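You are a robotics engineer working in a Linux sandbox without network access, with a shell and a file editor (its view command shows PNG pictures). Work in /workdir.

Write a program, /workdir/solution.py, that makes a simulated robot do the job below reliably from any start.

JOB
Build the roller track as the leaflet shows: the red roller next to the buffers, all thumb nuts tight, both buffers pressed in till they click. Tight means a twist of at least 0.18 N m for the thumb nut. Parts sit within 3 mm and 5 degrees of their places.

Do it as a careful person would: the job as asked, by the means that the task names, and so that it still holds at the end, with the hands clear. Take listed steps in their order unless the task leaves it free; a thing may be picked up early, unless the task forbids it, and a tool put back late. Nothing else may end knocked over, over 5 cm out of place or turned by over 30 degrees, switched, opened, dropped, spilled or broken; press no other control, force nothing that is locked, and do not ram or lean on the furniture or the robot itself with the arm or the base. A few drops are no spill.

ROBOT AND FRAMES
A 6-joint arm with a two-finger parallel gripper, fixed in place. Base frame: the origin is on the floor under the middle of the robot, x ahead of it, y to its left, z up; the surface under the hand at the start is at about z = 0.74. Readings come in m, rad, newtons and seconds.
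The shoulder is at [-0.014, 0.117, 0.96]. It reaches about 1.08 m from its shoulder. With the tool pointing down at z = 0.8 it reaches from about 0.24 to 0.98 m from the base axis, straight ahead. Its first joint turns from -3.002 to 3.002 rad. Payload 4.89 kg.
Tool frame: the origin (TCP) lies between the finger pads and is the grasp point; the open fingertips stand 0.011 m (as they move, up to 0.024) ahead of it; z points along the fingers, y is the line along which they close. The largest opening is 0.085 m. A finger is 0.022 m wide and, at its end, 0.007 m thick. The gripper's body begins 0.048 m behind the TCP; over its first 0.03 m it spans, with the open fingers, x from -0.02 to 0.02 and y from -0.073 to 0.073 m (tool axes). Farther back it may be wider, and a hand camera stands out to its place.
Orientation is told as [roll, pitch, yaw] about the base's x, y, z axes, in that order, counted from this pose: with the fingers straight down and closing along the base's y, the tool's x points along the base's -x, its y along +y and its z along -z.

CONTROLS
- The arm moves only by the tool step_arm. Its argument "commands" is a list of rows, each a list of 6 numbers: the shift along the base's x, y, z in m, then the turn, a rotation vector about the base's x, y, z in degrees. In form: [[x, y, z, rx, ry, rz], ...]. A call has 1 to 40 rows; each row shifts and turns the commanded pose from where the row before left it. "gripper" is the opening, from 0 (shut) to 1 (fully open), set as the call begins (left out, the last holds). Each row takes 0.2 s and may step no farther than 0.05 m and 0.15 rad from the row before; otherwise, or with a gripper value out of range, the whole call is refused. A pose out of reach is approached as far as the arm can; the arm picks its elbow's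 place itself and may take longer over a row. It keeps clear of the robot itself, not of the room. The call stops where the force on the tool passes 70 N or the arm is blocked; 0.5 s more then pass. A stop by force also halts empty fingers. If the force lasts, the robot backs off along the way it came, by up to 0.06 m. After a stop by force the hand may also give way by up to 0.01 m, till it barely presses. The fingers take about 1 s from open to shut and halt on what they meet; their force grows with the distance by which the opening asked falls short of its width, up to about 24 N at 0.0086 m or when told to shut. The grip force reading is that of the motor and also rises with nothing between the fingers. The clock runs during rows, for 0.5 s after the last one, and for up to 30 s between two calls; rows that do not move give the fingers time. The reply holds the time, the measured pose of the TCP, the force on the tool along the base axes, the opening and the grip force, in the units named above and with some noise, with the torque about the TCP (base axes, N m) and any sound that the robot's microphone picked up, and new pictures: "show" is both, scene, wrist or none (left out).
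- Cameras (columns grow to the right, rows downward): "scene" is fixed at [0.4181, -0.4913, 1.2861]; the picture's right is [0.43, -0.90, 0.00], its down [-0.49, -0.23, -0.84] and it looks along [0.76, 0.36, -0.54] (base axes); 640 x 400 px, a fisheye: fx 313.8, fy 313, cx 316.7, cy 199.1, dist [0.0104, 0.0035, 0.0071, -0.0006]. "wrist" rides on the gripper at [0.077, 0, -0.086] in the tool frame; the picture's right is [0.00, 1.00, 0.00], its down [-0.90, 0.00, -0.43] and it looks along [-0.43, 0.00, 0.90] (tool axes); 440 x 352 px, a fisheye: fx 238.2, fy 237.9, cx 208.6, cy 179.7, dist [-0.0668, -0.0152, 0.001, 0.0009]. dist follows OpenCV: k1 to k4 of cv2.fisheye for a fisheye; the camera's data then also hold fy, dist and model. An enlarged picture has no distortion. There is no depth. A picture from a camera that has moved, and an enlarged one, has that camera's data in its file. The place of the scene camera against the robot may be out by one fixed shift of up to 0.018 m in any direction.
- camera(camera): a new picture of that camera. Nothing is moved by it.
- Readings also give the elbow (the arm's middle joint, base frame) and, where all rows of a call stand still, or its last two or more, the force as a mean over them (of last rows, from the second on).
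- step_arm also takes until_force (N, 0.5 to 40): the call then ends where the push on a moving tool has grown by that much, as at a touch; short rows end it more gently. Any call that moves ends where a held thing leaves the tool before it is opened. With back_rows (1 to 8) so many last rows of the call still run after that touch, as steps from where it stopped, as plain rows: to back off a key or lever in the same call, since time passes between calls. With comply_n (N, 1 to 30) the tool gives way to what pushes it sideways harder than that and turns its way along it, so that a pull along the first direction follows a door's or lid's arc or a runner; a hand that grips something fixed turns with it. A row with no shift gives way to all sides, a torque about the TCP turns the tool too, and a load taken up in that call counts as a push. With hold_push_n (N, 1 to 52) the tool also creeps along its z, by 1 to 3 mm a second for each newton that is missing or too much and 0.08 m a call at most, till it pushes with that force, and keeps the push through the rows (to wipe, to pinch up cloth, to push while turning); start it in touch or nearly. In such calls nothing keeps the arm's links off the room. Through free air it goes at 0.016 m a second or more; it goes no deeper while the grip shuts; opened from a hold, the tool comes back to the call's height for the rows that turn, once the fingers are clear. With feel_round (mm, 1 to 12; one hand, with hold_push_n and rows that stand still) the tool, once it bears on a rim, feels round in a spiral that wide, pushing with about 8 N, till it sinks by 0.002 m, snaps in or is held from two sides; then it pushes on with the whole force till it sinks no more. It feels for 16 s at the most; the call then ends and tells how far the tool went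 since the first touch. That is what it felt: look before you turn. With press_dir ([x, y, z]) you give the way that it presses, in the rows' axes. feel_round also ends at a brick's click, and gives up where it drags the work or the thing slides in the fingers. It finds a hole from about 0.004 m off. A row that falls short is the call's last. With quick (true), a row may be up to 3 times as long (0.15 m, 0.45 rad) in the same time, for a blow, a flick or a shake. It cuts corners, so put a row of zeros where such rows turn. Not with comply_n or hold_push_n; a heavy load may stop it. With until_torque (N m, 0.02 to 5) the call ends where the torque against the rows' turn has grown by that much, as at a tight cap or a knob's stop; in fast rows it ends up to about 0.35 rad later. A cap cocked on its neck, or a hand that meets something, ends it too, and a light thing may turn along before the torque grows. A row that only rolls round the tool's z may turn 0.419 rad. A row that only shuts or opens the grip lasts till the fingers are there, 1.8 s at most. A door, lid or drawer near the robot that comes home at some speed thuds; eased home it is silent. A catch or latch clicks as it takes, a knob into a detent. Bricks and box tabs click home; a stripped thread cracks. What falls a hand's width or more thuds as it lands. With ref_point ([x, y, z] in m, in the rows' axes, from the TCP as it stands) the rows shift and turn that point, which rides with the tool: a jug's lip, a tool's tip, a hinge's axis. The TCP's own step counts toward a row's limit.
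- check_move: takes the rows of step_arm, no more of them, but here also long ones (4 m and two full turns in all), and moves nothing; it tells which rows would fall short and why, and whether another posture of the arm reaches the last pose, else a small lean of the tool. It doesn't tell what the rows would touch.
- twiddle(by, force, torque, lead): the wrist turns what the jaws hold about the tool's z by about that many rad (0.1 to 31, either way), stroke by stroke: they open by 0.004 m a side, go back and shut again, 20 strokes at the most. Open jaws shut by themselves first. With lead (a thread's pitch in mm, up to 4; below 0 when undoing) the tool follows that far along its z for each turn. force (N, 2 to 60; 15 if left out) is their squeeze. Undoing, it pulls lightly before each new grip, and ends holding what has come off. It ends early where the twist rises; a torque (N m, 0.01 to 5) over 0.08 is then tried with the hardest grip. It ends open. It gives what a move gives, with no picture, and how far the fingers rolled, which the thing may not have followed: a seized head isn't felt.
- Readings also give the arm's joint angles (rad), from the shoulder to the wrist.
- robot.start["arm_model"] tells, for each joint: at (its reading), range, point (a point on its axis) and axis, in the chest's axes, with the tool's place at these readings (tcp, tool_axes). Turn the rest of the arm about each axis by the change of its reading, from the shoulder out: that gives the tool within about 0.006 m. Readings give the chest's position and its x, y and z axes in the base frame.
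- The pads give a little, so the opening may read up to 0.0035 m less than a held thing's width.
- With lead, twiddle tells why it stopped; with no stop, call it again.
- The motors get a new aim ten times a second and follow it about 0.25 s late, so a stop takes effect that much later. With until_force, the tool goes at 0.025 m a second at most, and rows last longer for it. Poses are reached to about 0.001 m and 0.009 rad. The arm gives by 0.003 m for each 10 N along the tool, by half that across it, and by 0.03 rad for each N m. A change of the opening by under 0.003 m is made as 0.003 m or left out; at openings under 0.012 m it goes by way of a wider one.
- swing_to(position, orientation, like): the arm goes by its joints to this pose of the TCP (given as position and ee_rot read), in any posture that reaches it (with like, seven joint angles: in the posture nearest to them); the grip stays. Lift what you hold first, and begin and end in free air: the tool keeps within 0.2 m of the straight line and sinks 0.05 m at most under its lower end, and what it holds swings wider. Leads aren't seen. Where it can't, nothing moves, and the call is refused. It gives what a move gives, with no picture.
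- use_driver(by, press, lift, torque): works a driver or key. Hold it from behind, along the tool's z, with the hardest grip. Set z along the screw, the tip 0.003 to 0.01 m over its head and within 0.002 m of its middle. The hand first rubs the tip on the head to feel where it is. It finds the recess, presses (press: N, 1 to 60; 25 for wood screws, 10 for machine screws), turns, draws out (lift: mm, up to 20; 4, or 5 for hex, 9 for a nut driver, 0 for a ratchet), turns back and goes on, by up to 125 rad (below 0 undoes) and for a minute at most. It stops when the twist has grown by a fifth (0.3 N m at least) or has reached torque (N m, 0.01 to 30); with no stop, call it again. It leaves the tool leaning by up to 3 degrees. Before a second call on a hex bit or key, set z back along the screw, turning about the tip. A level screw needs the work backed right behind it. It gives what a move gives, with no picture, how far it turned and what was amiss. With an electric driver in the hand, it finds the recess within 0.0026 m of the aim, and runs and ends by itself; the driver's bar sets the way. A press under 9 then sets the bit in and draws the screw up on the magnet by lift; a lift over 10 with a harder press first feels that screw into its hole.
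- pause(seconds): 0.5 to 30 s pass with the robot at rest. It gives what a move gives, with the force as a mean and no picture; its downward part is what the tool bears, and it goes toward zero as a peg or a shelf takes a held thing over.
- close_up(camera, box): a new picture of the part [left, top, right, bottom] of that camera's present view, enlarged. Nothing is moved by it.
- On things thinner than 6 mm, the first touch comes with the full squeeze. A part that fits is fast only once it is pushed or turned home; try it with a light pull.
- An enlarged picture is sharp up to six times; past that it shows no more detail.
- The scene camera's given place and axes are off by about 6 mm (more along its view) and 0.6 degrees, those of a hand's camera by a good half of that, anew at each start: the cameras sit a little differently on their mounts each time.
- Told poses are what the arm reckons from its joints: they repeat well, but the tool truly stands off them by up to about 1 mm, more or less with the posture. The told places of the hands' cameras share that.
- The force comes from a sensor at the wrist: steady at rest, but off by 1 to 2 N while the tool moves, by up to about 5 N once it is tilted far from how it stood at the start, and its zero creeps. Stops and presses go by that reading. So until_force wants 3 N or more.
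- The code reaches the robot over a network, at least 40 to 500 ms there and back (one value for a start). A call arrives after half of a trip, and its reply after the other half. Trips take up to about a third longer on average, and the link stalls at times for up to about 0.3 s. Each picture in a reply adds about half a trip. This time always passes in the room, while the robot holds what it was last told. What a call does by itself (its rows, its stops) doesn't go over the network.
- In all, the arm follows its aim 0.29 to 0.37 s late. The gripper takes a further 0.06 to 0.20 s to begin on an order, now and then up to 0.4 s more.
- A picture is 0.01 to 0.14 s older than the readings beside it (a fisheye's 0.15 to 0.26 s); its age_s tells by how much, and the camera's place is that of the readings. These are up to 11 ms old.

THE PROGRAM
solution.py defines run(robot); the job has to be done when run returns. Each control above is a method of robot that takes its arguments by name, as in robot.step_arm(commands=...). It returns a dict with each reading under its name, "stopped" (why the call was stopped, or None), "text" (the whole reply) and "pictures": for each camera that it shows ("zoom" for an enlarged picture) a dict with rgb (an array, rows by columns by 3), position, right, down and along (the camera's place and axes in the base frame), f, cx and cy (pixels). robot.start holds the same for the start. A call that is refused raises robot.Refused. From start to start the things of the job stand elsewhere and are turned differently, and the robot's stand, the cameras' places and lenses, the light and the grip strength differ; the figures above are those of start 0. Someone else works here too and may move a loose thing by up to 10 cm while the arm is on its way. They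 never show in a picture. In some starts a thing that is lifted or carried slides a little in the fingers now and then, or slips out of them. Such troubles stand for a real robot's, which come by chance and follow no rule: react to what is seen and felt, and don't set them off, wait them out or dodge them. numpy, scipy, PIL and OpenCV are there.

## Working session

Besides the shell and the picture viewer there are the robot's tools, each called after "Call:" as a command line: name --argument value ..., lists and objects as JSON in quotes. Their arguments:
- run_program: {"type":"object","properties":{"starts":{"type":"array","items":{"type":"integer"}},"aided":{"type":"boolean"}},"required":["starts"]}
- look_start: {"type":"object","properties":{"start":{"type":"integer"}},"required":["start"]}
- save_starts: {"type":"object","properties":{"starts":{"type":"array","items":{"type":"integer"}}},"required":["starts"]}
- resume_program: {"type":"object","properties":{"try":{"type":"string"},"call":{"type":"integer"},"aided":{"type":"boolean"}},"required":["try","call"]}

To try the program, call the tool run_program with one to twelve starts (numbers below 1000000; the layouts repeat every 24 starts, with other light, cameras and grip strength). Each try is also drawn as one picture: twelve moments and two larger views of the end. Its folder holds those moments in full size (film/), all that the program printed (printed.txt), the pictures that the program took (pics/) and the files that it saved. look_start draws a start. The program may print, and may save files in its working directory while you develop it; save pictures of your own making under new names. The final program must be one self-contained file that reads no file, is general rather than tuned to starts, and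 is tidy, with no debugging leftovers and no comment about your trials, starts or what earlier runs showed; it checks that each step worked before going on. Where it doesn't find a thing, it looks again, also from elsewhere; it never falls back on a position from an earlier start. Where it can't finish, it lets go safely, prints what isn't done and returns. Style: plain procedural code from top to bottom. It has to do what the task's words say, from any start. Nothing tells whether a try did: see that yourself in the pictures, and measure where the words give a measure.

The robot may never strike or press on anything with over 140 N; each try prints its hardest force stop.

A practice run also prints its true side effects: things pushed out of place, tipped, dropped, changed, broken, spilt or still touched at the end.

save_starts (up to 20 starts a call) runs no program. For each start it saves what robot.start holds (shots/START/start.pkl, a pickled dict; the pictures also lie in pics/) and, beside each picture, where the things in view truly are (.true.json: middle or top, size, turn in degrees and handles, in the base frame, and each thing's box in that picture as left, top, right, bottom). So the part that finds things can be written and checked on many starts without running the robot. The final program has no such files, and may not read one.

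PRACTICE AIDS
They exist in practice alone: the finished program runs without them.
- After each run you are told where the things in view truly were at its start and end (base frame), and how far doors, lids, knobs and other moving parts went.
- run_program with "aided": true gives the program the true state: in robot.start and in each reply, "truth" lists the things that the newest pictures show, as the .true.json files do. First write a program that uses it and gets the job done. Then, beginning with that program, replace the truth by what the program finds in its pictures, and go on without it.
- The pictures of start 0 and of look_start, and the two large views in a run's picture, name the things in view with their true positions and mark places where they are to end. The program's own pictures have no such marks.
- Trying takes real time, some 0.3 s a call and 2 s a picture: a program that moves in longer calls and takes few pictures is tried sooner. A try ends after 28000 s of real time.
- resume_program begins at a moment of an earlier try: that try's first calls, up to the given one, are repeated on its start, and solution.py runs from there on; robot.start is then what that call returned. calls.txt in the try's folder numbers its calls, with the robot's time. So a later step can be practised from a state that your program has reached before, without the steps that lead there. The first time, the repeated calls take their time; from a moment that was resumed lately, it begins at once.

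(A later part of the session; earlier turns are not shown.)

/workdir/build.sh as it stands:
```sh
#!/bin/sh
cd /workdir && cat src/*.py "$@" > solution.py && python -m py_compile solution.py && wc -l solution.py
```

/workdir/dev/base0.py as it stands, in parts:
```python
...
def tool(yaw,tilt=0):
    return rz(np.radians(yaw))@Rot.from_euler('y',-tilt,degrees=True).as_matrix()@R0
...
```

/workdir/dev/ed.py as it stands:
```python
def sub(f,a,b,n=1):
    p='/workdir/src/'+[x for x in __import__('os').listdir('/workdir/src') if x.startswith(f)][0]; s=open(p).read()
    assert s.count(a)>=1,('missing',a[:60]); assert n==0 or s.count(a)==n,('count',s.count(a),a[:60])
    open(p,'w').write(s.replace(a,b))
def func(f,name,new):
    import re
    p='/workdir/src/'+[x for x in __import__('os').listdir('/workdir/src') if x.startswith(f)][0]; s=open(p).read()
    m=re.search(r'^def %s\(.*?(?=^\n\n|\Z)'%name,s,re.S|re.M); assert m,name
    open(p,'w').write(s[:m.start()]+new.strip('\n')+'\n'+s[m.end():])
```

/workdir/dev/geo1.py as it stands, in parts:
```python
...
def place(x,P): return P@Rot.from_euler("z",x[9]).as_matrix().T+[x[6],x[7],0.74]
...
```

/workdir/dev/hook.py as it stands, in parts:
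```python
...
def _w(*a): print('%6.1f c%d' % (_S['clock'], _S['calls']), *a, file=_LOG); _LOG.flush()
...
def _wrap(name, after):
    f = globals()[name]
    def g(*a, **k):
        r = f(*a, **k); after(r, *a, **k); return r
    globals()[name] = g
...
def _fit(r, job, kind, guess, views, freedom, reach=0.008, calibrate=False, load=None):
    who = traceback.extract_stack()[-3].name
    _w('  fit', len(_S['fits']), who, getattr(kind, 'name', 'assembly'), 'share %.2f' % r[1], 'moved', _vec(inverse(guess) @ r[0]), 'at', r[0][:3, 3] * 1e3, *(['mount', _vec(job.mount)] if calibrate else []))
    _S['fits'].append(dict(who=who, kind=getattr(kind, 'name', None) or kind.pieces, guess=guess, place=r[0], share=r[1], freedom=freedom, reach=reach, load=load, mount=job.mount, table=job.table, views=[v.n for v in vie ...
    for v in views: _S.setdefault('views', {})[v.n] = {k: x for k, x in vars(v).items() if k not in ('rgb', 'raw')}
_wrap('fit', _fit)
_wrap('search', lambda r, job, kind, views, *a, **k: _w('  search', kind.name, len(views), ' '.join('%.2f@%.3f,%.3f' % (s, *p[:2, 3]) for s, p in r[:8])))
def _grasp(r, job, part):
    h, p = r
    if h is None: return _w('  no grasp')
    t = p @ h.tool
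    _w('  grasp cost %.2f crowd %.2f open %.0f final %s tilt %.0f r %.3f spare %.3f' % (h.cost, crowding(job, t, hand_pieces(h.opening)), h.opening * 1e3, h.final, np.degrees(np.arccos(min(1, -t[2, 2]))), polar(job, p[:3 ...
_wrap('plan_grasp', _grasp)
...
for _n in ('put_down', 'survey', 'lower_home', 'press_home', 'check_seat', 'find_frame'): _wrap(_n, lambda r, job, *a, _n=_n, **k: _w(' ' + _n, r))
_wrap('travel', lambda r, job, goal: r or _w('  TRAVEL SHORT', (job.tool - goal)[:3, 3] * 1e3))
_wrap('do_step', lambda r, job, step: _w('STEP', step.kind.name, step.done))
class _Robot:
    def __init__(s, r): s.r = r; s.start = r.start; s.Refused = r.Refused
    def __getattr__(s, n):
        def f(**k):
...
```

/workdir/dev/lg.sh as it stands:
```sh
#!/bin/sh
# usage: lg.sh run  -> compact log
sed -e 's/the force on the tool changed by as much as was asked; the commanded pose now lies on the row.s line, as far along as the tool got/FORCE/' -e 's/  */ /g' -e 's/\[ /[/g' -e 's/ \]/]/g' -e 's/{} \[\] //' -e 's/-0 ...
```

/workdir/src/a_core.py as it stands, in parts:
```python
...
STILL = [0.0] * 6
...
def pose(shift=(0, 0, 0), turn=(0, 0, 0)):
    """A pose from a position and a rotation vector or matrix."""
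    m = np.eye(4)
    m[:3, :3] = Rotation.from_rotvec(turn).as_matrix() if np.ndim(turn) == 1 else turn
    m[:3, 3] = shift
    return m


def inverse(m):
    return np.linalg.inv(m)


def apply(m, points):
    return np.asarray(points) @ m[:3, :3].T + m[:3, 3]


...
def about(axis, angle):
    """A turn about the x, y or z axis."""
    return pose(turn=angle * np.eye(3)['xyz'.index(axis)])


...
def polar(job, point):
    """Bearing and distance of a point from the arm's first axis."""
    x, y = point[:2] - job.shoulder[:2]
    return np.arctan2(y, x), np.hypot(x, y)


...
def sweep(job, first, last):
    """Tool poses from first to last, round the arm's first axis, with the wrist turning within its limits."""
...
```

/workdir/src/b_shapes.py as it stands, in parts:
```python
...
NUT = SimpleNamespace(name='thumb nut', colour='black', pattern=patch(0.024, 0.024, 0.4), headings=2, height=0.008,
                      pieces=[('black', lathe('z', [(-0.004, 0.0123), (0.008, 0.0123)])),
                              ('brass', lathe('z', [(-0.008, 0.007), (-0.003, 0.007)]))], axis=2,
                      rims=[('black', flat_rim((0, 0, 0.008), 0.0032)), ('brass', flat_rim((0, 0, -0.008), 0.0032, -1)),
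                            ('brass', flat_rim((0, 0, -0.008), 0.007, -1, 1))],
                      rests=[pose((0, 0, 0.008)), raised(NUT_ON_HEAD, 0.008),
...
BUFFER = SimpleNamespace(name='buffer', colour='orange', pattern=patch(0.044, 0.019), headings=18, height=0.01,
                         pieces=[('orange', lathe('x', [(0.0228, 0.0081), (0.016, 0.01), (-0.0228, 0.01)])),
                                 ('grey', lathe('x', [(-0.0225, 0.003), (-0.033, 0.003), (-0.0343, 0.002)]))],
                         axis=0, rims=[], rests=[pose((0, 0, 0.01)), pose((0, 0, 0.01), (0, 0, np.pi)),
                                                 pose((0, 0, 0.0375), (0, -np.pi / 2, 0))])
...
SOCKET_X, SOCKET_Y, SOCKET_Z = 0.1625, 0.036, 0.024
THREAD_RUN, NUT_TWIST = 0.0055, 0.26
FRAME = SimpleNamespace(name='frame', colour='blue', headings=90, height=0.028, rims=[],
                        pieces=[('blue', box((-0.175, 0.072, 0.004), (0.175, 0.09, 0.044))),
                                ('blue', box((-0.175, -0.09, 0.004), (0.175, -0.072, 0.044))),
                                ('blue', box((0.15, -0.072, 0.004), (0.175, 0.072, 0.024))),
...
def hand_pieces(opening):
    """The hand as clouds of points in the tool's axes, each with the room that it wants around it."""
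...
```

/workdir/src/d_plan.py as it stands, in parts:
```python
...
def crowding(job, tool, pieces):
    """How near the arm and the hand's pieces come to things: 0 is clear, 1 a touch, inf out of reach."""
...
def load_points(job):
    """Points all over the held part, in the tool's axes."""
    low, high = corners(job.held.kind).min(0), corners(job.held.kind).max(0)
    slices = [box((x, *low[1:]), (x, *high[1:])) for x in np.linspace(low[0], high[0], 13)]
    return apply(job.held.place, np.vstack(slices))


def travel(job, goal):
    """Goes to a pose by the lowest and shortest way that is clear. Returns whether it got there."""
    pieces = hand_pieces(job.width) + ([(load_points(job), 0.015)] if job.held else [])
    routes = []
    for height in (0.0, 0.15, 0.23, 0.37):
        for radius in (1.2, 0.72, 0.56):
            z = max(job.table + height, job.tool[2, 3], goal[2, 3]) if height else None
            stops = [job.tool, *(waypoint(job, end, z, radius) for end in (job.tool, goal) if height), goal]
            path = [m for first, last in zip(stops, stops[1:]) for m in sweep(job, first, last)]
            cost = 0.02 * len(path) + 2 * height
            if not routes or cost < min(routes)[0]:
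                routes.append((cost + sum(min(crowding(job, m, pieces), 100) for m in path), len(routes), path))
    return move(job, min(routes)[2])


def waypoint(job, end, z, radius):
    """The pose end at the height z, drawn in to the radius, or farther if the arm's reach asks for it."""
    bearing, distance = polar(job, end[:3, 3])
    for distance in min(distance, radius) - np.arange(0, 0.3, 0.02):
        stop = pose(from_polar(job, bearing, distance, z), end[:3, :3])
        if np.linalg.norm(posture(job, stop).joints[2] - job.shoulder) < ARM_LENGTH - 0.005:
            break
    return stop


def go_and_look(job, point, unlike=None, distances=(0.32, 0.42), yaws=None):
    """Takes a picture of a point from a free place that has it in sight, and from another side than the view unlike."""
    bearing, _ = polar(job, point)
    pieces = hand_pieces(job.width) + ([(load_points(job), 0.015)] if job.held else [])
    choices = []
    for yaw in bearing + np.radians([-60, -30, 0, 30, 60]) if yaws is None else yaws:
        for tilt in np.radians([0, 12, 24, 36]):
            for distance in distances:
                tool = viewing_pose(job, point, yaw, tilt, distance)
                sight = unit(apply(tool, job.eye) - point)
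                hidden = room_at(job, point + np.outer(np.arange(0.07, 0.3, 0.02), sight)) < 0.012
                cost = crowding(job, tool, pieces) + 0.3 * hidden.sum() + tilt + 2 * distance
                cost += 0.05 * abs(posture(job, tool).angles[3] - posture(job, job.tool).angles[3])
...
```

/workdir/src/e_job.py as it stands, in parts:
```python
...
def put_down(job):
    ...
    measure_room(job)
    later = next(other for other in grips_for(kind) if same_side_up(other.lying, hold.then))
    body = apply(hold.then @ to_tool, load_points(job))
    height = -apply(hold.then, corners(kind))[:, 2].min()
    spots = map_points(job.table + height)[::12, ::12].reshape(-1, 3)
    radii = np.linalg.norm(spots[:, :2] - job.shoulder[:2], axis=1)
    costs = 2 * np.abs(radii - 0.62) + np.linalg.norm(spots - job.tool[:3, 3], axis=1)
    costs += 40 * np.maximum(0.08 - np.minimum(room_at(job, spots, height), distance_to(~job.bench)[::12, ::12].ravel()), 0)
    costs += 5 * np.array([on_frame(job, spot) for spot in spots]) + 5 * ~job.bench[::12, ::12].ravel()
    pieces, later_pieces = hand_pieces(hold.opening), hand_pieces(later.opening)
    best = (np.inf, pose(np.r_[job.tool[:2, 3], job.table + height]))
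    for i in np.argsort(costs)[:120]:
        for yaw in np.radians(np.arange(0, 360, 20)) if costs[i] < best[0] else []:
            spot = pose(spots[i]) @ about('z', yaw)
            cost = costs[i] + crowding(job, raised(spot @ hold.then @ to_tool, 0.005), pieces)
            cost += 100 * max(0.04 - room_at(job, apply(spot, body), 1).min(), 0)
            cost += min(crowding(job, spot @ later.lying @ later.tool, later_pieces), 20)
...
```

```bash
cd /workdir && cat > /tmp/e.py <<'EOF'
exec(open('/workdir/dev/ed.py').read())
func('d','travel','''
def travel(job, goal):
    """Goes to a pose by the lowest and shortest way that is clear. Returns whether it got there.

    A part that is small enough to be lost between the rollers is carried round the frame.
    """
    pieces = hand_pieces(job.width) + ([(load_points(job), 0.015)] if job.held else [])
    small = job.held is not None and job.held.kind in (NUT, BUFFER)
    ways = [(0.0, [])]
    for height in (0.15, 0.23, 0.37):
        z = max(job.table + height, job.tool[2, 3], goal[2, 3])
        ways += [(height, [waypoint(job, end, z, radius) for end in (job.tool, goal)]) for radius in (1.2, 0.72, 0.56)]
        if small:
            ways += [(height, [waypoint(job, job.tool, z, 1.2), *way]) for way in ways_round_frame(job, goal, z)]
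    best = (np.inf, None)
    for height, way in ways:
        stops = [job.tool, *way, goal]
        path = [m for first, last in zip(stops, stops[1:]) for m in sweep(job, first, last)]
        cost = 0.02 * len(path) + 2 * height + 0.3 * sum(small and on_frame(job, m[:3, 3], 0.02) for m in path)
        if cost < best[0]:
            cost += sum(min(crowding(job, m, pieces), 100) for m in path)
            best = min(best, (cost, path), key=lambda choice: choice[0])
    return move(job, best[1])


def ways_round_frame(job, goal, z):
    """Lists of stops at the height z that pass up to two corners of the frame and end outside it, beside the goal."""
    ring = np.array([[1, 1], [-1, 1], [-1, -1], [1, -1]]) * ROUND_FRAME
    beside = apply(inverse(job.frame), goal[:3, 3])[:2]
    beside /= np.abs(beside / ROUND_FRAME).max()
    ways = []
    for passed in [[]] + [[i] for i in range(4)] + [[i, (i + turn) % 4] for i in range(4) for turn in (1, -1)]:
        points = [np.r_[apply(job.frame, [x, y, 0])[:2], z] for x, y in [*ring[passed], beside]]
        turns = [about('z', polar(job, point)[0] - polar(job, goal[:3, 3])[0]) @ goal for point in points]
        ways.append([pose(point, turn[:3, :3]) for point, turn in zip(points, turns)])
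    return ways
''')
func('d','on_frame','''
def on_frame(job, point, margin=0.01):
    return (np.abs(apply(inverse(job.frame), point)[:2]) < FRAME_SIZE / 2 + margin).all()
''')
sub('b',"THREAD_RUN, NUT_TWIST = 0.0055, 0.26\n","THREAD_RUN, NUT_TWIST = 0.0055, 0.26\nFRAME_SIZE = np.array([0.35, 0.18])\nROUND_FRAME = FRAME_SIZE / 2 + 0.06\n")
s=open('/workdir/dev/hook.py').read()
s=s.replace("_wrap('travel', lambda r, job, goal: r or _w('  TRAVEL SHORT', (job.tool - goal)[:3, 3] * 1e3))","""_wrap('travel', lambda r, job, goal: r or _w('  TRAVEL SHORT', (job.tool - goal)[:3, 3] * 1e3))
_move = move
def move(job, poses, *a, **k):
    if job.held and job.held.kind in (NUT, BUFFER) and len(poses) > 2: _w('  carry', len(poses), 'over', sum(on_frame(job, m[:3, 3], 0.0) for m in poses))
    return _move(job, poses, *a, **k)""")
s=s.replace("    _w('  fit', len(_S['fits']), who","    if who == 'identify': return\n    _w('  fit', len(_S['fits']), who")
s=s.replace("_wrap('fit', _fit)\n","""_wrap('fit', _fit)
def _ident(r, job, kind, spot, views):
    _w('  fit', len(_S['fits']), 'identify', kind.name, *(['NONE', spot[:3, 3] * 1e3] if r is None else ['share %.2f' % r.share, 'leaning' * r.leaning, 'up %.0f' % np.degrees(np.arccos(np.clip(r.place[2, 2], -1, 1))), 'at', r.place[:3, 3] * 1e3]))
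    _S['fits'].append(dict(who='identify', kind=kind.name, guess=spot, place=r.place if r else spot, share=r.share if r else 0, load=None, mount=job.mount, table=job.table, views=[v.n for v in views]))
    for v in views: _S.setdefault('views', {})[v.n] = {k: x for k, x in vars(v).items() if k not in ('rgb', 'raw')}
_wrap('identify', _ident)
""")
open('/workdir/dev/hook.py','w').write(s)
EOF
python /tmp/e.py
cat > dev/inject.py <<'EOF'

# drops parts on purpose, in mid-travel
_P = {'thumb nut': 0.45, 'buffer': 0.4, 'guide rail': 0.45, 'steel roller': 0.12, 'red roller': 0.2}
def _armed(r, job, part):
    if 'rng' not in _S: _S['rng'] = np.random.default_rng(int(abs(job.eye[0] * 1e7 + job.gain[0] * 1e8)))
    step = sum(s.done for s in job.steps)
    _S['armed'] = r and _S.get('dropped') != step and _S['rng'].random() < _P[part.kind.name]
    if _S['armed']: _S['dropped'] = step
_wrap('pick', _armed)
def _step_arm(s, **k):
    job = _S.get('job'); rows = k['commands']
    _S['calls'] += 1; _S['args'] = k
    if _S.get('armed') and job.held and len(rows) > 8 and 'until_force' not in k:
        _S['armed'] = False
        n = int(_S['rng'].integers(1, len(rows) - 5))
        s.r.step_arm(commands=rows[:n]); _S['calls'] += 2
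        s.r.step_arm(commands=rows[n:n + 2], gripper=min((job.width + 0.01) / 0.085, 1))
        r = dict(s.r.step_arm(commands=[STILL], gripper=0)); r['stopped'] = 'INJECTED: the held thing left the tool'
        return r
    return s.r.step_arm(**k)
_Robot.step_arm = _step_arm
EOF
./build.sh dev/hook.py dev/inject.py
cat > dev/aft.sh <<'EOF'
#!/bin/sh
# usage: aft.sh run_start before after [width] [pattern] -> log around drops
/workdir/dev/lg.sh $1 ${4:-150} "" | grep -v "frame_in_place\|descend free\|leaflet\| shut \|reply stopped in row [0-9]*: FORCE" | grep -B$2 -A$3 "${5:-left the}"
EOF
```

```text
1338 solution.py
```

Call:
run_program --starts '[44,45,47,54,55,56,57,58]' --aided true

```text
start 44: the program ran to its end; ended at 2263 s after 725 calls; force stops 0; side effects: none; picture: runs/030_start44/film.png
truly, at the start (base frame, m): track frame middle [0.596, -0.188, 0.775], turned -21.0 degrees; steel roller middle [0.572, 0.249, 0.766], turned -59.0 degrees; steel roller middle [0.672, 0.091, 0.755], turned 92.0 degrees; steel roller middle [0.681, -0.415, 0.766], turned -79.0 degrees; steel roller middle [0.692, -0.474, 0.766], turned -79.0 degrees; steel roller middle [0.704, -0.533, 0.766], turned -79.0 degrees; red roller middle [0.603, 0.198, 0.766], turned -59.0 degrees; guide rail middle [0.855, -0.257, 0.748], turned -90.0 degrees; guide rail middle [0.9, -0.289, 0.748], turned -90.0 degrees; thumb nut middle [0.806, 0.017, 0.748], turned -160.0 degrees; thumb nut middle [0.769, 0.11, 0.748], turned 100.0 degrees; thumb nut middle [0.927, 0.224, 0.748], turned -83.0 degrees; thumb nut middle [0.846, 0.171, 0.748], turned -32.0 degrees; rubber buffer middle [0.953, -0.453, 0.75], turned 68.0 degrees; rubber buffer middle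 [0.943, -0.599, 0.75], turned -124.0 degrees
truly, at the end (base frame, m): track frame middle [0.595, -0.188, 0.775], turned -21.0 degrees; steel roller middle [0.479, -0.143, 0.776], turned -21.0 degrees; steel roller middle [0.526, -0.16, 0.776], turned 159.0 degrees; steel roller middle [0.572, -0.178, 0.776], turned -21.0 degrees; steel roller middle [0.619, -0.195, 0.776], turned -21.0 degrees; steel roller middle [0.666, -0.214, 0.776], turned -21.0 degrees; red roller middle [0.713, -0.232, 0.776], turned -21.0 degrees; guide rail middle [0.567, -0.264, 0.792], turned -21.0 degrees; guide rail middle [0.625, -0.113, 0.792], turned -21.0 degrees; thumb nut middle [0.718, -0.148, 0.808], turned -31.0 degrees; thumb nut middle [0.473, -0.227, 0.808], turned 18.0 degrees; thumb nut middle [0.531, -0.076, 0.808], turned 71.0 degrees; thumb nut middle [0.66, -0.299, 0.808], turned -88.0 degrees; rubber buffer middle [0.734, -0.28, 0.782], turned -8.0 degrees; rubber buffer middle [0.76, -0.212, 0.782], turned -19.0 degrees; leaflet middle [1.034, -0.1, 0.873], turned -91.0 degrees
truly, parts that move: paper lid turns from 0 (shut) to 100 (open) degrees: -0 at the start, -0 to -0 on the way, -0 at the end
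The roller track is built.

start 45: the program ran to its end; ended at 2415 s after 716 calls; force stops 0; side effects: none; picture: runs/030_start45/film.png
truly, at the start (base frame, m): track frame middle [0.552, -0.234, 0.775], turned -116.0 degrees; steel roller middle [0.647, 0.273, 0.766], turned -87.0 degrees; steel roller middle [0.654, 0.154, 0.766], turned -87.0 degrees; steel roller middle [0.641, -0.524, 0.766], turned -96.0 degrees; steel roller middle [0.635, -0.584, 0.766], turned -96.0 degrees; steel roller middle [0.629, -0.643, 0.766], turned -96.0 degrees; red roller middle [0.651, 0.214, 0.766], turned -87.0 degrees; guide rail middle [0.792, -0.294, 0.748], turned -96.0 degrees; guide rail middle [0.848, -0.274, 0.748], turned -91.0 degrees; thumb nut middle [0.691, 0.063, 0.748], turned 41.0 degrees; thumb nut middle [0.825, 0.11, 0.748], turned -91.0 degrees; thumb nut middle [0.861, 0.25, 0.748], turned -105.0 degrees; thumb nut middle [0.797, 0.247, 0.748], turned -91.0 degrees; rubber buffer middle [0.868, -0.61, 0.75], turned -19.0 degrees; rubber buffer middle [0.799, -0.594, 0.772], turned -2.0 degrees
truly, at the end (base frame, m): track frame middle [0.552, -0.234, 0.775], turned -116.0 degrees; steel roller middle [0.585, -0.168, 0.776], turned -117.0 degrees; steel roller middle [0.608, -0.122, 0.776], turned -117.0 degrees; steel roller middle [0.563, -0.212, 0.776], turned -116.0 degrees; steel roller middle [0.541, -0.257, 0.776], turned -116.0 degrees; steel roller middle [0.517, -0.301, 0.776], turned -117.0 degrees; red roller middle [0.496, -0.346, 0.776], turned -116.0 degrees; guide rail middle [0.479, -0.197, 0.792], turned -116.0 degrees; guide rail middle [0.623, -0.271, 0.792], turned -116.0 degrees; thumb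 nut middle [0.524, -0.109, 0.808], turned -159.0 degrees; thumb nut middle [0.435, -0.288, 0.808], turned 171.0 degrees; thumb nut middle [0.669, -0.181, 0.808], turned -168.0 degrees; thumb nut middle [0.58, -0.36, 0.808], turned -60.0 degrees; rubber buffer middle [0.511, -0.396, 0.782], turned -86.0 degrees; rubber buffer middle [0.447, -0.364, 0.782], turned -35.0 degrees; roller cradle middle [0.635, -0.584, 0.755], turned -96.0 degrees
truly, parts that move: paper lid turns from 0 (shut) to 100 (open) degrees: -0 at the start, -0 to -0 on the way, -0 at the end; label remover bottle trigger turns from 0 (shut) to 20 (open) degrees: -0 at the start, -0 to -0 on the way, -0 at the end
The roller track is built.

start 47: the program ran to its end; ended at 1972 s after 680 calls; force stops 0; side effects: track nut3 on the floor; picture: runs/030_start47/film.png
truly, at the start (base frame, m): track frame middle [0.593, -0.289, 0.775], turned -95.0 degrees; steel roller middle [0.64, 0.243, 0.766], turned -80.0 degrees; steel roller middle [0.681, 0.06, 0.758], turned 168.0 degrees; steel roller middle [0.621, -0.517, 0.766], turned -92.0 degrees; steel roller middle [0.619, -0.577, 0.766], turned -92.0 degrees; steel roller middle [0.626, -0.711, 0.755], turned -112.0 degrees; red roller middle [0.65, 0.183, 0.766], turned -80.0 degrees; guide rail middle [0.749, -0.232, 0.748], turned -99.0 degrees; guide rail middle [0.833, -0.258, 0.748], turned -93.0 degrees; thumb nut middle [0.818, 0.054, 0.748], turned -39.0 degrees; thumb nut middle [0.813, 0.194, 0.748], turned -58.0 degrees; thumb nut middle [0.907, 0.249, 0.748], turned 87.0 degrees; thumb nut middle [0.787, 0.246, 0.748], turned -162.0 degrees; rubber buffer middle [0.858, -0.505, 0.75], turned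 -26.0 degrees; rubber buffer middle [0.878, -0.623, 0.75], turned 117.0 degrees; roller cradle middle [0.65, 0.183, 0.755], turned -80.0 degrees
truly, at the end (base frame, m): track frame middle [0.593, -0.289, 0.775], turned -95.0 degrees; steel roller middle [0.599, -0.214, 0.776], turned -95.0 degrees; steel roller middle [0.604, -0.165, 0.776], turned 85.0 degrees; steel roller middle [0.595, -0.264, 0.776], turned -95.0 degrees; steel roller middle [0.589, -0.314, 0.776], turned 86.0 degrees; steel roller middle [0.587, -0.364, 0.776], turned 85.0 degrees; red roller middle [0.584, -0.414, 0.776], turned -95.0 degrees; guide rail middle [0.512, -0.283, 0.792], turned 86.0 degrees; guide rail middle [0.674, -0.296, 0.792], turned -94.0 degrees; thumb nut middle [0.52, -0.183, 0.808], turned -105.0 degrees; thumb nut middle [0.681, -0.196, 0.808], turned 25.0 degrees; blue lead middle [0.683, 0.479, 0.743]; red lead middle [0.598, 0.479, 0.743]; blue plug middle [0.704, 0.641, 0.747], turned 0.0 degrees; blue plug middle [0.662, 0.641, 0.747], turned 0.0 degrees; red plug middle [0.619, 0.641, 0.747], turned 0.0 degrees
truly, parts that move: paper lid turns from 0 (shut) to 100 (open) degrees: -0 at the start, -0 to -0 on the way, -0 at the end; station power switch turns from -14 (shut) to 14 (open) degrees: 14 at the start, 14 to 14 on the way, 14 at the end
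Not fitted: thumb nut, buffer, buffer

start 54: the program ran to its end; ended at 2401 s after 797 calls; force stops 0; side effects: none; picture: runs/030_start54/film.png
truly, at the start (base frame, m): track frame middle [0.573, -0.259, 0.775], turned 63.0 degrees; steel roller middle [0.555, 0.263, 0.766], turned -95.0 degrees; steel roller middle [0.568, -0.005, 0.755], turned 115.0 degrees; steel roller middle [0.628, -0.533, 0.766], turned -109.0 degrees; steel roller middle [0.609, -0.59, 0.766], turned -109.0 degrees; steel roller middle [0.59, -0.647, 0.766], turned -109.0 degrees; red roller middle [0.549, 0.204, 0.766], turned -95.0 degrees; guide rail middle [0.771, -0.284, 0.748], turned -89.0 degrees; guide rail middle [0.852, -0.233, 0.748], turned -94.0 degrees; thumb nut middle [0.833, 0.033, 0.748], turned -33.0 degrees; thumb nut middle [0.697, 0.104, 0.748], turned 102.0 degrees; thumb nut middle [0.989, 0.145, 0.748], turned -45.0 degrees; thumb nut middle [0.762, 0.174, 0.748], turned -127.0 degrees; rubber buffer middle [0.905, -0.49, 0.75], turned -16.0 degrees; rubber buffer middle [0.819, -0.595, 0.75], turned -86.0 degrees; roller cradle middle [0.609, -0.59, 0.755], turned -109.0 degrees
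truly, at the end (base frame, m): track frame middle [0.573, -0.259, 0.775], turned 63.0 degrees; steel roller middle [0.539, -0.326, 0.776], turned 63.0 degrees; steel roller middle [0.516, -0.37, 0.776], turned -117.0 degrees; steel roller middle [0.562, -0.281, 0.776], turned 63.0 degrees; steel roller middle [0.585, -0.237, 0.776], turned -117.0 degrees; steel roller middle [0.606, -0.191, 0.776], turned -117.0 degrees; red roller middle [0.63, -0.147, 0.776], turned -117.0 degrees; guide rail middle [0.645, -0.296, 0.792], turned -117.0 degrees; guide rail middle [0.5, -0.221, 0.792], turned -117.0 degrees; thumb nut middle [0.69, -0.207, 0.808], turned -108.0 degrees; thumb nut middle [0.546, -0.133, 0.808], turned -154.0 degrees; thumb nut middle [0.455, -0.311, 0.808], turned -90.0 degrees; thumb nut middle [0.599, -0.385, 0.808], turned 149.0 degrees; rubber buffer middle [0.615, -0.098, 0.782], turned 18.0 degrees; rubber buffer middle [0.679, -0.13, 0.782], turned -132.0 degrees; roller cradle middle [0.549, 0.204, 0.755], turned -95.0 degrees
truly, parts that move: paper lid turns from 0 (shut) to 100 (open) degrees: -0 at the start, -0 to -0 on the way, -0 at the end
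The roller track is built.

start 55: the program ran to its end; ended at 1833 s after 666 calls; force stops 0; side effects: none; picture: runs/030_start55/film.png
truly, at the start (base frame, m): track frame middle [0.594, -0.246, 0.775], turned -58.0 degrees; steel roller middle [0.662, 0.227, 0.766], turned -96.0 degrees; steel roller middle [0.649, 0.108, 0.766], turned -96.0 degrees; steel roller middle [0.608, -0.538, 0.766], turned -91.0 degrees; steel roller middle [0.607, -0.598, 0.766], turned -91.0 degrees; steel roller middle [0.676, -0.703, 0.755], turned 84.0 degrees; red roller middle [0.655, 0.167, 0.766], turned -96.0 degrees; guide rail middle [0.798, -0.307, 0.748], turned -87.0 degrees; guide rail middle [0.859, -0.199, 0.748], turned -84.0 degrees; thumb nut middle [0.809, 0.013, 0.748], turned 7.0 degrees; thumb nut middle [0.826, 0.137, 0.748], turned 129.0 degrees; thumb nut middle [0.669, 0.298, 0.748], turned 162.0 degrees; thumb nut middle [0.832, 0.268, 0.748], turned -13.0 degrees; rubber buffer middle [0.92, -0.472, 0.75], turned -15.0 degrees; rubber buffer middle [0.912, -0.55, 0.75], turned -120.0 degrees; red lead middle [0.598, 0.479, 0.743]
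truly, at the end (base frame, m): track frame middle [0.594, -0.246, 0.775], turned -58.0 degrees; steel roller middle [0.554, -0.182, 0.776], turned -58.0 degrees; steel roller middle [0.529, -0.139, 0.776], turned -58.0 degrees; steel roller middle [0.582, -0.223, 0.776], turned -58.0 degrees; steel roller middle [0.608, -0.267, 0.776], turned -58.0 degrees; steel roller middle [0.634, -0.309, 0.776], turned -58.0 degrees; red roller middle [0.66, -0.352, 0.776], turned 122.0 degrees; guide rail middle [0.525, -0.289, 0.792], turned -58.0 degrees; guide rail middle [0.663, -0.204, 0.792], turned -58.0 degrees; thumb nut middle [0.472, -0.204, 0.808], turned -51.0 degrees; thumb nut middle [0.578, -0.373, 0.808], turned 58.0 degrees; thumb nut middle [0.648, 0.216, 0.754], turned -175.0 degrees; thumb nut middle [0.61, -0.118, 0.808], turned -81.0 degrees; rubber buffer middle [0.92, -0.472, 0.75], turned -15.0 degrees; rubber buffer middle [0.912, -0.55, 0.75], turned -120.0 degrees; blue plug middle [0.704, 0.641, 0.747], turned 0.0 degrees
truly, parts that move: label remover bottle trigger turns from 0 (shut) to 20 (open) degrees: -0 at the start, -0 to -0 on the way, -0 at the end; paper lid turns from 0 (shut) to 100 (open) degrees: -0 at the start, -0 to -0 on the way, -0 at the end; barcode scanner trigger turns from 0 (shut) to 12 (open) degrees: -0 at the start, -0 to -0 on the way, -0 at the end; station power switch turns from -14 (shut) to 14 (open) degrees: 14 at the start, 14 to 14 on the way, 14 at the end; mode switch turns from -14 (shut) to 14 (open) degrees: -14 at the start, -14 to -14 on the way, -14 at the end
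Not fitted: thumb nut, buffer, buffer

start 56: the program ran to its end; ended at 2719 s after 998 calls; force stops 0; side effects: none; picture: runs/030_start56/film.png
truly, at the start (base frame, m): track frame middle [0.549, -0.292, 0.775], turned -85.0 degrees; steel roller middle [0.711, 0.235, 0.766], turned -90.0 degrees; steel roller middle [0.666, -0.039, 0.755], turned -83.0 degrees; steel roller middle [0.698, -0.518, 0.766], turned -90.0 degrees; steel roller middle [0.699, -0.578, 0.766], turned -90.0 degrees; steel roller middle [0.699, -0.638, 0.766], turned -90.0 degrees; red roller middle [0.711, 0.175, 0.766], turned -90.0 degrees; guide rail middle [0.788, -0.208, 0.748], turned -64.0 degrees; guide rail middle [0.9, -0.289, 0.748], turned -90.0 degrees; thumb nut middle [0.871, -0.021, 0.748], turned -90.0 degrees; thumb nut middle [0.835, 0.088, 0.748], turned -170.0 degrees; thumb nut middle [0.63, 0.316, 0.748], turned 167.0 degrees; rubber buffer middle [0.98, -0.452, 0.75], turned -97.0 degrees; rubber buffer middle [0.943, -0.534, 0.75], turned 43.0 degrees; roller cradle middle [0.699, -0.578, 0.755], turned -90.0 degrees
truly, at the end (base frame, m): track frame middle [0.549, -0.292, 0.775], turned -85.0 degrees; steel roller middle [0.542, -0.218, 0.776], turned -85.0 degrees; steel roller middle [0.539, -0.168, 0.776], turned -85.0 degrees; steel roller middle [0.547, -0.268, 0.776], turned -85.0 degrees; steel roller middle [0.551, -0.317, 0.776], turned -85.0 degrees; steel roller middle [0.555, -0.367, 0.776], turned -85.0 degrees; red roller middle [0.56, -0.417, 0.776], turned -85.0 degrees; guide rail middle [0.469, -0.298, 0.792], turned 95.0 degrees; guide rail middle [0.629, -0.286, 0.792], turned 95.0 degrees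; thumb nut middle [0.621, -0.186, 0.808], turned -141.0 degrees; thumb nut middle [0.476, -0.399, 0.808], turned 110.0 degrees; thumb nut middle [0.638, -0.385, 0.808], turned 113.0 degrees; thumb nut middle [0.46, -0.199, 0.808], turned 89.0 degrees; rubber buffer middle [1.045, -0.519, 0.75], turned 122.0 degrees; rubber buffer middle [0.527, -0.457, 0.782], turned 109.0 degrees; buffer block middle [0.851, -0.54, 0.747], turned -90.0 degrees
truly, parts that move: paper lid turns from 0 (shut) to 100 (open) degrees: -0 at the start, -0 to -0 on the way, -0 at the end
Not fitted: buffer

start 57: the program ran to its end; ended at 2612 s after 845 calls; force stops 0; side effects: none; picture: runs/030_start57/film.png
truly, at the start (base frame, m): track frame middle [0.571, -0.243, 0.775], turned -43.0 degrees; steel roller middle [0.609, 0.285, 0.766], turned -109.0 degrees; steel roller middle [0.59, 0.076, 0.755], turned 21.0 degrees; steel roller middle [0.555, -0.482, 0.766], turned -93.0 degrees; steel roller middle [0.551, -0.542, 0.766], turned -93.0 degrees; steel roller middle [0.548, -0.602, 0.766], turned -93.0 degrees; red roller middle [0.59, 0.228, 0.766], turned -109.0 degrees; guide rail middle [0.811, -0.249, 0.748], turned -91.0 degrees; guide rail middle [0.85, -0.239, 0.748], turned -90.0 degrees; thumb nut middle [0.732, 0.052, 0.748], turned 128.0 degrees; thumb nut middle [0.782, 0.236, 0.748], turned -9.0 degrees; thumb nut middle [0.925, 0.207, 0.748], turned -69.0 degrees; thumb nut middle [0.845, 0.296, 0.748], turned 81.0 degrees; rubber buffer middle [0.909, -0.458, 0.75], turned 124.0 degrees; rubber buffer middle [0.855, -0.508, 0.75], turned 94.0 degrees; roller cradle middle [0.59, 0.228, 0.755], turned -109.0 degrees
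truly, at the end (base frame, m): track frame middle [0.57, -0.244, 0.775], turned -43.0 degrees; steel roller middle [0.516, -0.193, 0.776], turned 137.0 degrees; steel roller middle [0.479, -0.16, 0.776], turned -43.0 degrees; steel roller middle [0.552, -0.227, 0.776], turned -43.0 degrees; steel roller middle [0.589, -0.261, 0.776], turned -43.0 degrees; steel roller middle [0.624, -0.295, 0.776], turned -43.0 degrees; red roller middle [0.662, -0.329, 0.776], turned 137.0 degrees; guide rail middle [0.626, -0.185, 0.792], turned -43.0 degrees; guide rail middle [0.516, -0.304, 0.792], turned -43.0 degrees; thumb nut middle [0.442, -0.235, 0.808], turned 61.0 degrees; thumb nut middle [0.589, -0.371, 0.808], turned -94.0 degrees; thumb nut middle [0.699, -0.252, 0.808], turned -156.0 degrees; thumb nut middle [0.552, -0.116, 0.808], turned 16.0 degrees; rubber buffer middle [0.714, -0.328, 0.782], turned -68.0 degrees; rubber buffer middle [0.665, -0.38, 0.782], turned -125.0 degrees; buffer block middle [0.801, -0.49, 0.747], turned -90.0 degrees
truly, parts that move: label remover bottle trigger turns from 0 (shut) to 20 (open) degrees: -0 at the start, -0 to -0 on the way, -0 at the end; paper lid turns from 0 (shut) to 100 (open) degrees: -0 at the start, -0 to -0 on the way, -0 at the end; barcode scanner trigger turns from 0 (shut) to 12 (open) degrees: -0 at the start, -0 to -0 on the way, -0 at the end
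The roller track is built.

start 58: the program ran to its end; ended at 2205 s after 741 calls; force stops 0; side effects: none; picture: runs/030_start58/film.png
truly, at the start (base frame, m): track frame middle [0.671, -0.035, 0.775], turned 85.0 degrees; steel roller middle [0.712, 0.375, 0.766], turned -109.0 degrees; steel roller middle [0.674, 0.261, 0.766], turned -109.0 degrees; steel roller middle [0.59, -0.358, 0.758], turned 171.0 degrees; steel roller middle [0.558, -0.484, 0.766], turned -114.0 degrees; steel roller middle [0.533, -0.538, 0.766], turned -114.0 degrees; red roller middle [0.693, 0.318, 0.766], turned -109.0 degrees; guide rail middle [0.856, -0.197, 0.748], turned -86.0 degrees; guide rail middle [0.918, -0.158, 0.748], turned -90.0 degrees; thumb nut middle [0.873, 0.06, 0.748], turned -54.0 degrees; thumb nut middle [0.98, 0.242, 0.748], turned -85.0 degrees; thumb nut middle [0.877, 0.158, 0.748], turned -177.0 degrees; thumb nut middle [0.832, 0.368, 0.748], turned 110.0 degrees; rubber buffer middle [0.733, -0.381, 0.75], turned -161.0 degrees; rubber buffer middle [0.964, -0.36, 0.75], turned 24.0 degrees; roller cradle middle [0.693, 0.318, 0.755], turned -109.0 degrees
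truly, at the end (base frame, m): track frame middle [0.671, -0.035, 0.775], turned 85.0 degrees; steel roller middle [0.677, 0.04, 0.776], turned -95.0 degrees; steel roller middle [0.665, -0.11, 0.776], turned -95.0 degrees; steel roller middle [0.662, -0.16, 0.776], turned -95.0 degrees; steel roller middle [0.669, -0.06, 0.776], turned -95.0 degrees; steel roller middle [0.674, -0.011, 0.776], turned 85.0 degrees; red roller middle [0.681, 0.089, 0.776], turned -95.0 degrees; guide rail middle [0.753, -0.042, 0.792], turned -94.0 degrees; guide rail middle [0.59, -0.029, 0.792], turned 85.0 degrees; thumb nut middle [0.744, -0.141, 0.808], turned -90.0 degrees; thumb nut middle [0.599, 0.071, 0.808], turned 142.0 degrees; thumb nut middle [0.76, 0.058, 0.808], turned 150.0 degrees; thumb nut middle [0.583, -0.128, 0.808], turned 34.0 degrees; rubber buffer middle [0.72, 0.124, 0.782], turned -99.0 degrees; rubber buffer middle [0.648, 0.13, 0.782], turned 89.0 degrees; roller cradle middle [0.693, 0.318, 0.755], turned -109.0 degrees
truly, parts that move: paper lid turns from 0 (shut) to 100 (open) degrees: -0 at the start, -0 to -0 on the way, -0 at the end
The roller track is built.
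```

```bash
cd /workdir; for d in runs/030_*; do echo "== $d"; dev/aft.sh $(basename $d) 1 0 150 | grep -v "^--" | grep "left the" | sed -e 's/reply //' -e 's/the held thing left the tool//' -e 's/; the commanded pose is now the measured one//' | cut -c1-110; done; echo; grep -h "carry" runs/030_*/log.txt | awk '{print $NF}' | sort -n | uniq -c | tr '\n' ';'
```

```text
== runs/030_start44
 546.8 c249 INJECTED:  [0.8099, -0.2634, 0.8896] [0.2, -0.3, -1.1] 0.0
 652.1 c300 INJECTED:  [0.6533, -0.1261, 0.8715] [-0.1, -0.2, -1.0] 0.0
1025.0 c401 INJECTED:  [0.715, -0.3926, 0.8904] [0.4, -0.3, -0.8] 0.0
1304.5 c457 INJECTED:  [0.8209, 0.0968, 0.8383] [0.3, 0.0, -1.0] 0.0
1939.2 c592 INJECTED:  [0.8683, -0.1317, 0.8902] [-0.2, -0.3, -1.4] 0.0
2093.3 c661 INJECTED:  [0.8545, -0.3056, 0.8136] [0.5, 0.2, -1.2] 0.0
== runs/030_start45
 629.8 c257 INJECTED:  [0.3951, -0.4881, 0.8555] [-0.4, -0.6, 0.7] 0.0
1382.0 c433 INJECTED:  [0.7911, 0.1254, 0.8342] [-0.5, 0.3, 0.5] 0.0
1793.6 c534 INJECTED:  [0.7453, 0.1168, 0.8901] [-0.6, -0.2, 0.5] 0.0
== runs/030_start47
 331.2 c150 INJECTED:  [0.6155, -0.4207, 1.1096] [-0.1, -0.2, 0.2] 0.0
 523.6 c238 stopped in row 5:  [0.4204, -0.5799, 0.8119] [-0.5, 0.5, -0.
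 694.1 c319 INJECTED:  [0.696, -0.0496, 0.8208] [-0.7, -0.4, -0.2] 0.0
1105.1 c437 INJECTED:  [0.8584, -0.0201, 0.8896] [0.1, -0.6, 0.4] 0.0
== runs/030_start54
 338.1 c151 stopped in row 5:  [0.5975, -0.5856, 0.8253] [-0.4, -0.2, 0.
 653.4 c305 INJECTED:  [0.6069, -0.2247, 0.9701] [-0.3, 0.5, -0.1] 0.0
 816.2 c378 INJECTED:  [0.7527, -0.3019, 0.8896] [-0.3, 0.2, -0.5] 0.0
1327.2 c471 INJECTED:  [0.7735, 0.0724, 0.8191] [0.1, 1.2, -0.8] 0.0
1784.0 c595 INJECTED:  [0.724, -0.0443, 0.816] [0.4, 0.2, 0.8] 0.0
2165.2 c693 INJECTED:  [0.7277, -0.3903, 0.8906] [-0.1, 0.5, -0.1] 0.0
2322.0 c764 INJECTED:  [0.6882, -0.013, 0.8547] [0.0, 0.6, 0.5] 0.0
== runs/030_start55
 577.2 c281 INJECTED:  [0.7262, -0.2979, 0.8897] [0.1, 0.6, -0.1] 0.0
 605.5 c297 stopped in row 8:  [0.7864, -0.2944, 0.8188] [-0.1, 0.1, -0.
 694.4 c346 INJECTED:  [0.7563, -0.1936, 0.8482] [0.3, 0.8, 0.0] 0.0
 721.1 c362 stopped in row 6:  [0.8442, -0.1681, 0.8166] [-0.1, 0.2, -0.
 869.4 c434 INJECTED:  [0.6292, 0.1392, 0.8905] [0.2, 0.9, -0.8] 0.0
== runs/030_start56
 518.5 c249 INJECTED:  [0.4686, -0.298, 0.9393] [0.1, 0.2, 0.3] 0.0
1568.7 c524 INJECTED:  [0.7755, 0.0247, 0.8186] [-0.4, 0.3, -0.4] 0.0
== runs/030_start57
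 430.5 c186 INJECTED:  [0.5958, -0.4867, 0.89] [0.3, -0.3, 0.1] 0.0
 669.0 c289 INJECTED:  [0.6008, -0.3109, 0.8908] [0.4, 0.4, 0.4] 0.0
1768.4 c562 INJECTED:  [0.7061, -0.2143, 0.8748] [0.6, 1.1, 0.6] 0.0
2305.6 c719 INJECTED:  [0.6848, 0.0124, 0.8901] [2.8, 2.3, -1.1] 0.0
2474.6 c790 INJECTED:  [0.8695, -0.3535, 0.8902] [0.6, 0.2, 0.0] 0.0
== runs/030_start58
 188.7 c89 INJECTED:  [0.6957, 0.1224, 0.8903] [-0.7, 0.5, 0.2] 0.0
 752.9 c371 INJECTED:  [0.7648, -0.1169, 0.8739] [0.3, 0.3, 0.4] 0.0
1523.5 c522 INJECTED:  [0.6039, 0.1437, 0.8682] [0.0, 1.0, -1.1] 0.0
1905.2 c614 INJECTED:  [0.6974, -0.3649, 0.8904] [0.5, 0.1, 0.3] 0.0
2082.0 c685 INJECTED:  [0.8037, -0.3252, 0.8901] [1.2, 0.3, -1.5] 0.0

     39 0;     40 1;      5 2;      2 3;      1 4;      1 6;      2 17;      1 30;
```

```bash
cd /workdir && echo == 47; dev/aft.sh 030_start47 0 2000 130 "STEP" | awk '/STEP thumb nut True/{n++} n>=3' | head -16; echo == 55; dev/aft.sh 030_start55 0 2000 130 "STEP" | awk '/STEP thumb nut True/{n++} n>=3' | head -32; echo == 56; dev/aft.sh 030_start56 0 2000 130 "STEP" | awk '/STEP buffer True/{n++} n>=1' | head -24
```

```text
== 47
1751.5 c585 STEP thumb nut True
1756.1 c587 search thumb nut 1 0.66@0.800,0.335 0.35@0.815,0.468 0.32@0.787,0.475
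1760.3 c591 fit 83 identify thumb nut NONE [800. 335. 748.]
1773.9 c593 search thumb nut 1 
1777.5 c595 search thumb nut 1 0.39@0.655,-0.790
1810.3 c616 survey None
1810.3 c616 search thumb nut 11 0.56@0.800,0.330 0.41@0.800,0.455 0.36@0.807,0.590 0.35@0.792,0.883 0.32@0.512,-0.412 0.30@1.043,0
1827.6 c618 search thumb nut 1 0.82@0.800,0.330 0.45@0.800,0.458
1831.9 c622 fit 84 identify thumb nut NONE [800. 330. 748.]
1840.4 c624 search thumb nut 1 0.81@0.802,0.458
1844.6 c628 fit 85 identify thumb nut NONE [802.5 457.5 748.]
1853.7 c630 search thumb nut 1 0.65@0.800,0.423 0.51@0.810,0.590 0.49@0.800,0.458
1858.3 c634 fit 86 identify thumb nut NONE [810. 590. 748.]
1870.9 c636 search thumb nut 1 0.71@0.517,-0.380 0.37@0.552,-0.255 0.32@0.547,-0.310
1873.3 c638 search thumb nut 1 0.80@0.510,-0.402 0.65@0.530,-0.150 0.49@0.540,-0.335 0.33@0.550,-0.207 0.31@0.662,-0.217
1878.4 c642 fit 87 identify thumb nut NONE [540. -335. 748.]
== 55
1586.2 c555 STEP thumb nut True
1591.5 c557 search thumb nut 1 0.59@0.800,0.420 0.48@0.805,0.330 0.47@0.800,0.455 0.44@0.823,0.478 0.43@0.782,0.480 0.32@0.810,0.5
1595.2 c561 fit 79 identify thumb nut NONE [800. 455. 748.]
1604.3 c563 search thumb nut 1 0.62@0.797,0.338 0.50@0.800,0.453
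1608.3 c567 fit 80 identify thumb nut NONE [797.5 337.5 748.]
1622.4 c569 search thumb nut 1 0.83@0.797,0.545 0.76@0.797,0.420 0.54@0.807,0.590
1627.4 c571 search thumb nut 1 0.84@0.797,0.548 0.58@0.797,0.420 0.58@0.807,0.590
1630.3 c575 fit 81 identify thumb nut NONE [797.5 547.5 748.]
1644.3 c577 search thumb nut 1 
1674.6 c598 survey None
1674.6 c598 search thumb nut 11 0.59@0.797,0.330 0.40@0.807,0.590 0.32@0.797,0.455 0.32@0.795,0.420 0.31@1.048,0.005
1690.0 c600 search thumb nut 1 0.51@0.797,0.338 0.50@0.800,0.453 0.38@0.825,0.358
1693.9 c604 fit 82 identify thumb nut NONE [797.5 337.5 748.]
1703.9 c606 search thumb nut 1 0.83@0.797,0.420 0.63@0.797,0.455 0.51@0.807,0.590 0.33@0.797,0.550
1708.0 c610 fit 83 identify thumb nut NONE [807.5 590. 748.]
1721.4 c612 search thumb nut 1 0.58@0.800,0.420 0.48@0.800,0.455 0.45@0.782,0.480 0.45@0.825,0.480 0.36@0.802,0.330
1725.1 c616 fit 84 identify thumb nut NONE [800. 455. 748.]
1734.1 c618 search thumb nut 1 0.86@0.800,0.420 0.85@0.800,0.458 0.49@0.807,0.590
1737.6 c622 fit 85 identify thumb nut NONE [800. 420. 748.]
1780.0 c647 survey None
1780.0 c647 search thumb nut 13 0.48@0.797,0.458 0.44@1.043,0.023 0.43@0.797,0.335 0.33@0.807,0.590
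1795.1 c649 search thumb nut 1 0.62@0.797,0.420 0.49@0.797,0.455 0.35@0.835,0.483 0.32@0.810,0.593
1798.8 c653 fit 86 identify thumb nut NONE [797.5 455. 748.]
1807.9 c655 search thumb nut 1 0.49@0.800,0.330 0.42@0.825,0.355 0.41@0.782,0.353
1811.7 c659 fit 87 identify thumb nut NONE [800. 330. 748.]
1821.5 c661 search thumb nut 1 0.81@0.797,0.420 0.60@0.797,0.455 0.51@0.807,0.590 0.39@0.797,0.553
1825.6 c665 fit 88 identify thumb nut NONE [807.5 590. 748.]
1825.6 c665 STEP thumb nut False
== 56
2057.7 c672 STEP buffer True
2089.5 c693 survey None
2089.5 c693 search buffer 11 0.86@1.043,-0.520
2104.2 c695 search buffer 1 0.92@1.043,-0.520
2108.1 c699 fit 96 identify buffer share 0.90 up 0 at [1041.65 -520.84 750.]
2108.1 c699 no grasp
2108.1 c699 pick buffer False 0.06
2143.3 c720 survey None
2143.3 c720 search buffer 11 0.85@1.043,-0.520
2159.4 c722 search buffer 1 0.91@1.043,-0.520
2163.3 c726 fit 97 identify buffer share 0.89 up 0 at [1041.61 -520.83 750.]
2163.3 c726 no grasp
2163.3 c726 pick buffer False 0.06
2195.3 c745 survey None
2195.3 c745 search buffer 10 0.86@1.043,-0.520
2207.9 c747 search buffer 1 0.92@1.043,-0.520
2211.7 c751 fit 98 identify buffer share 0.89 up 0 at [1041.64 -520.49 750.]
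2211.7 c751 no grasp
2211.7 c751 pick buffer False 0.06
2250.6 c774 survey None
2250.6 c774 search buffer 12 0.85@1.040,-0.520 0.31@0.532,-0.470
2262.7 c776 search buffer 1 0.96@1.043,-0.520
2266.5 c780 fit 99 identify buffer share 0.88 up 0 at [1041.56 -520.55 750.]
2266.5 c780 no grasp
```

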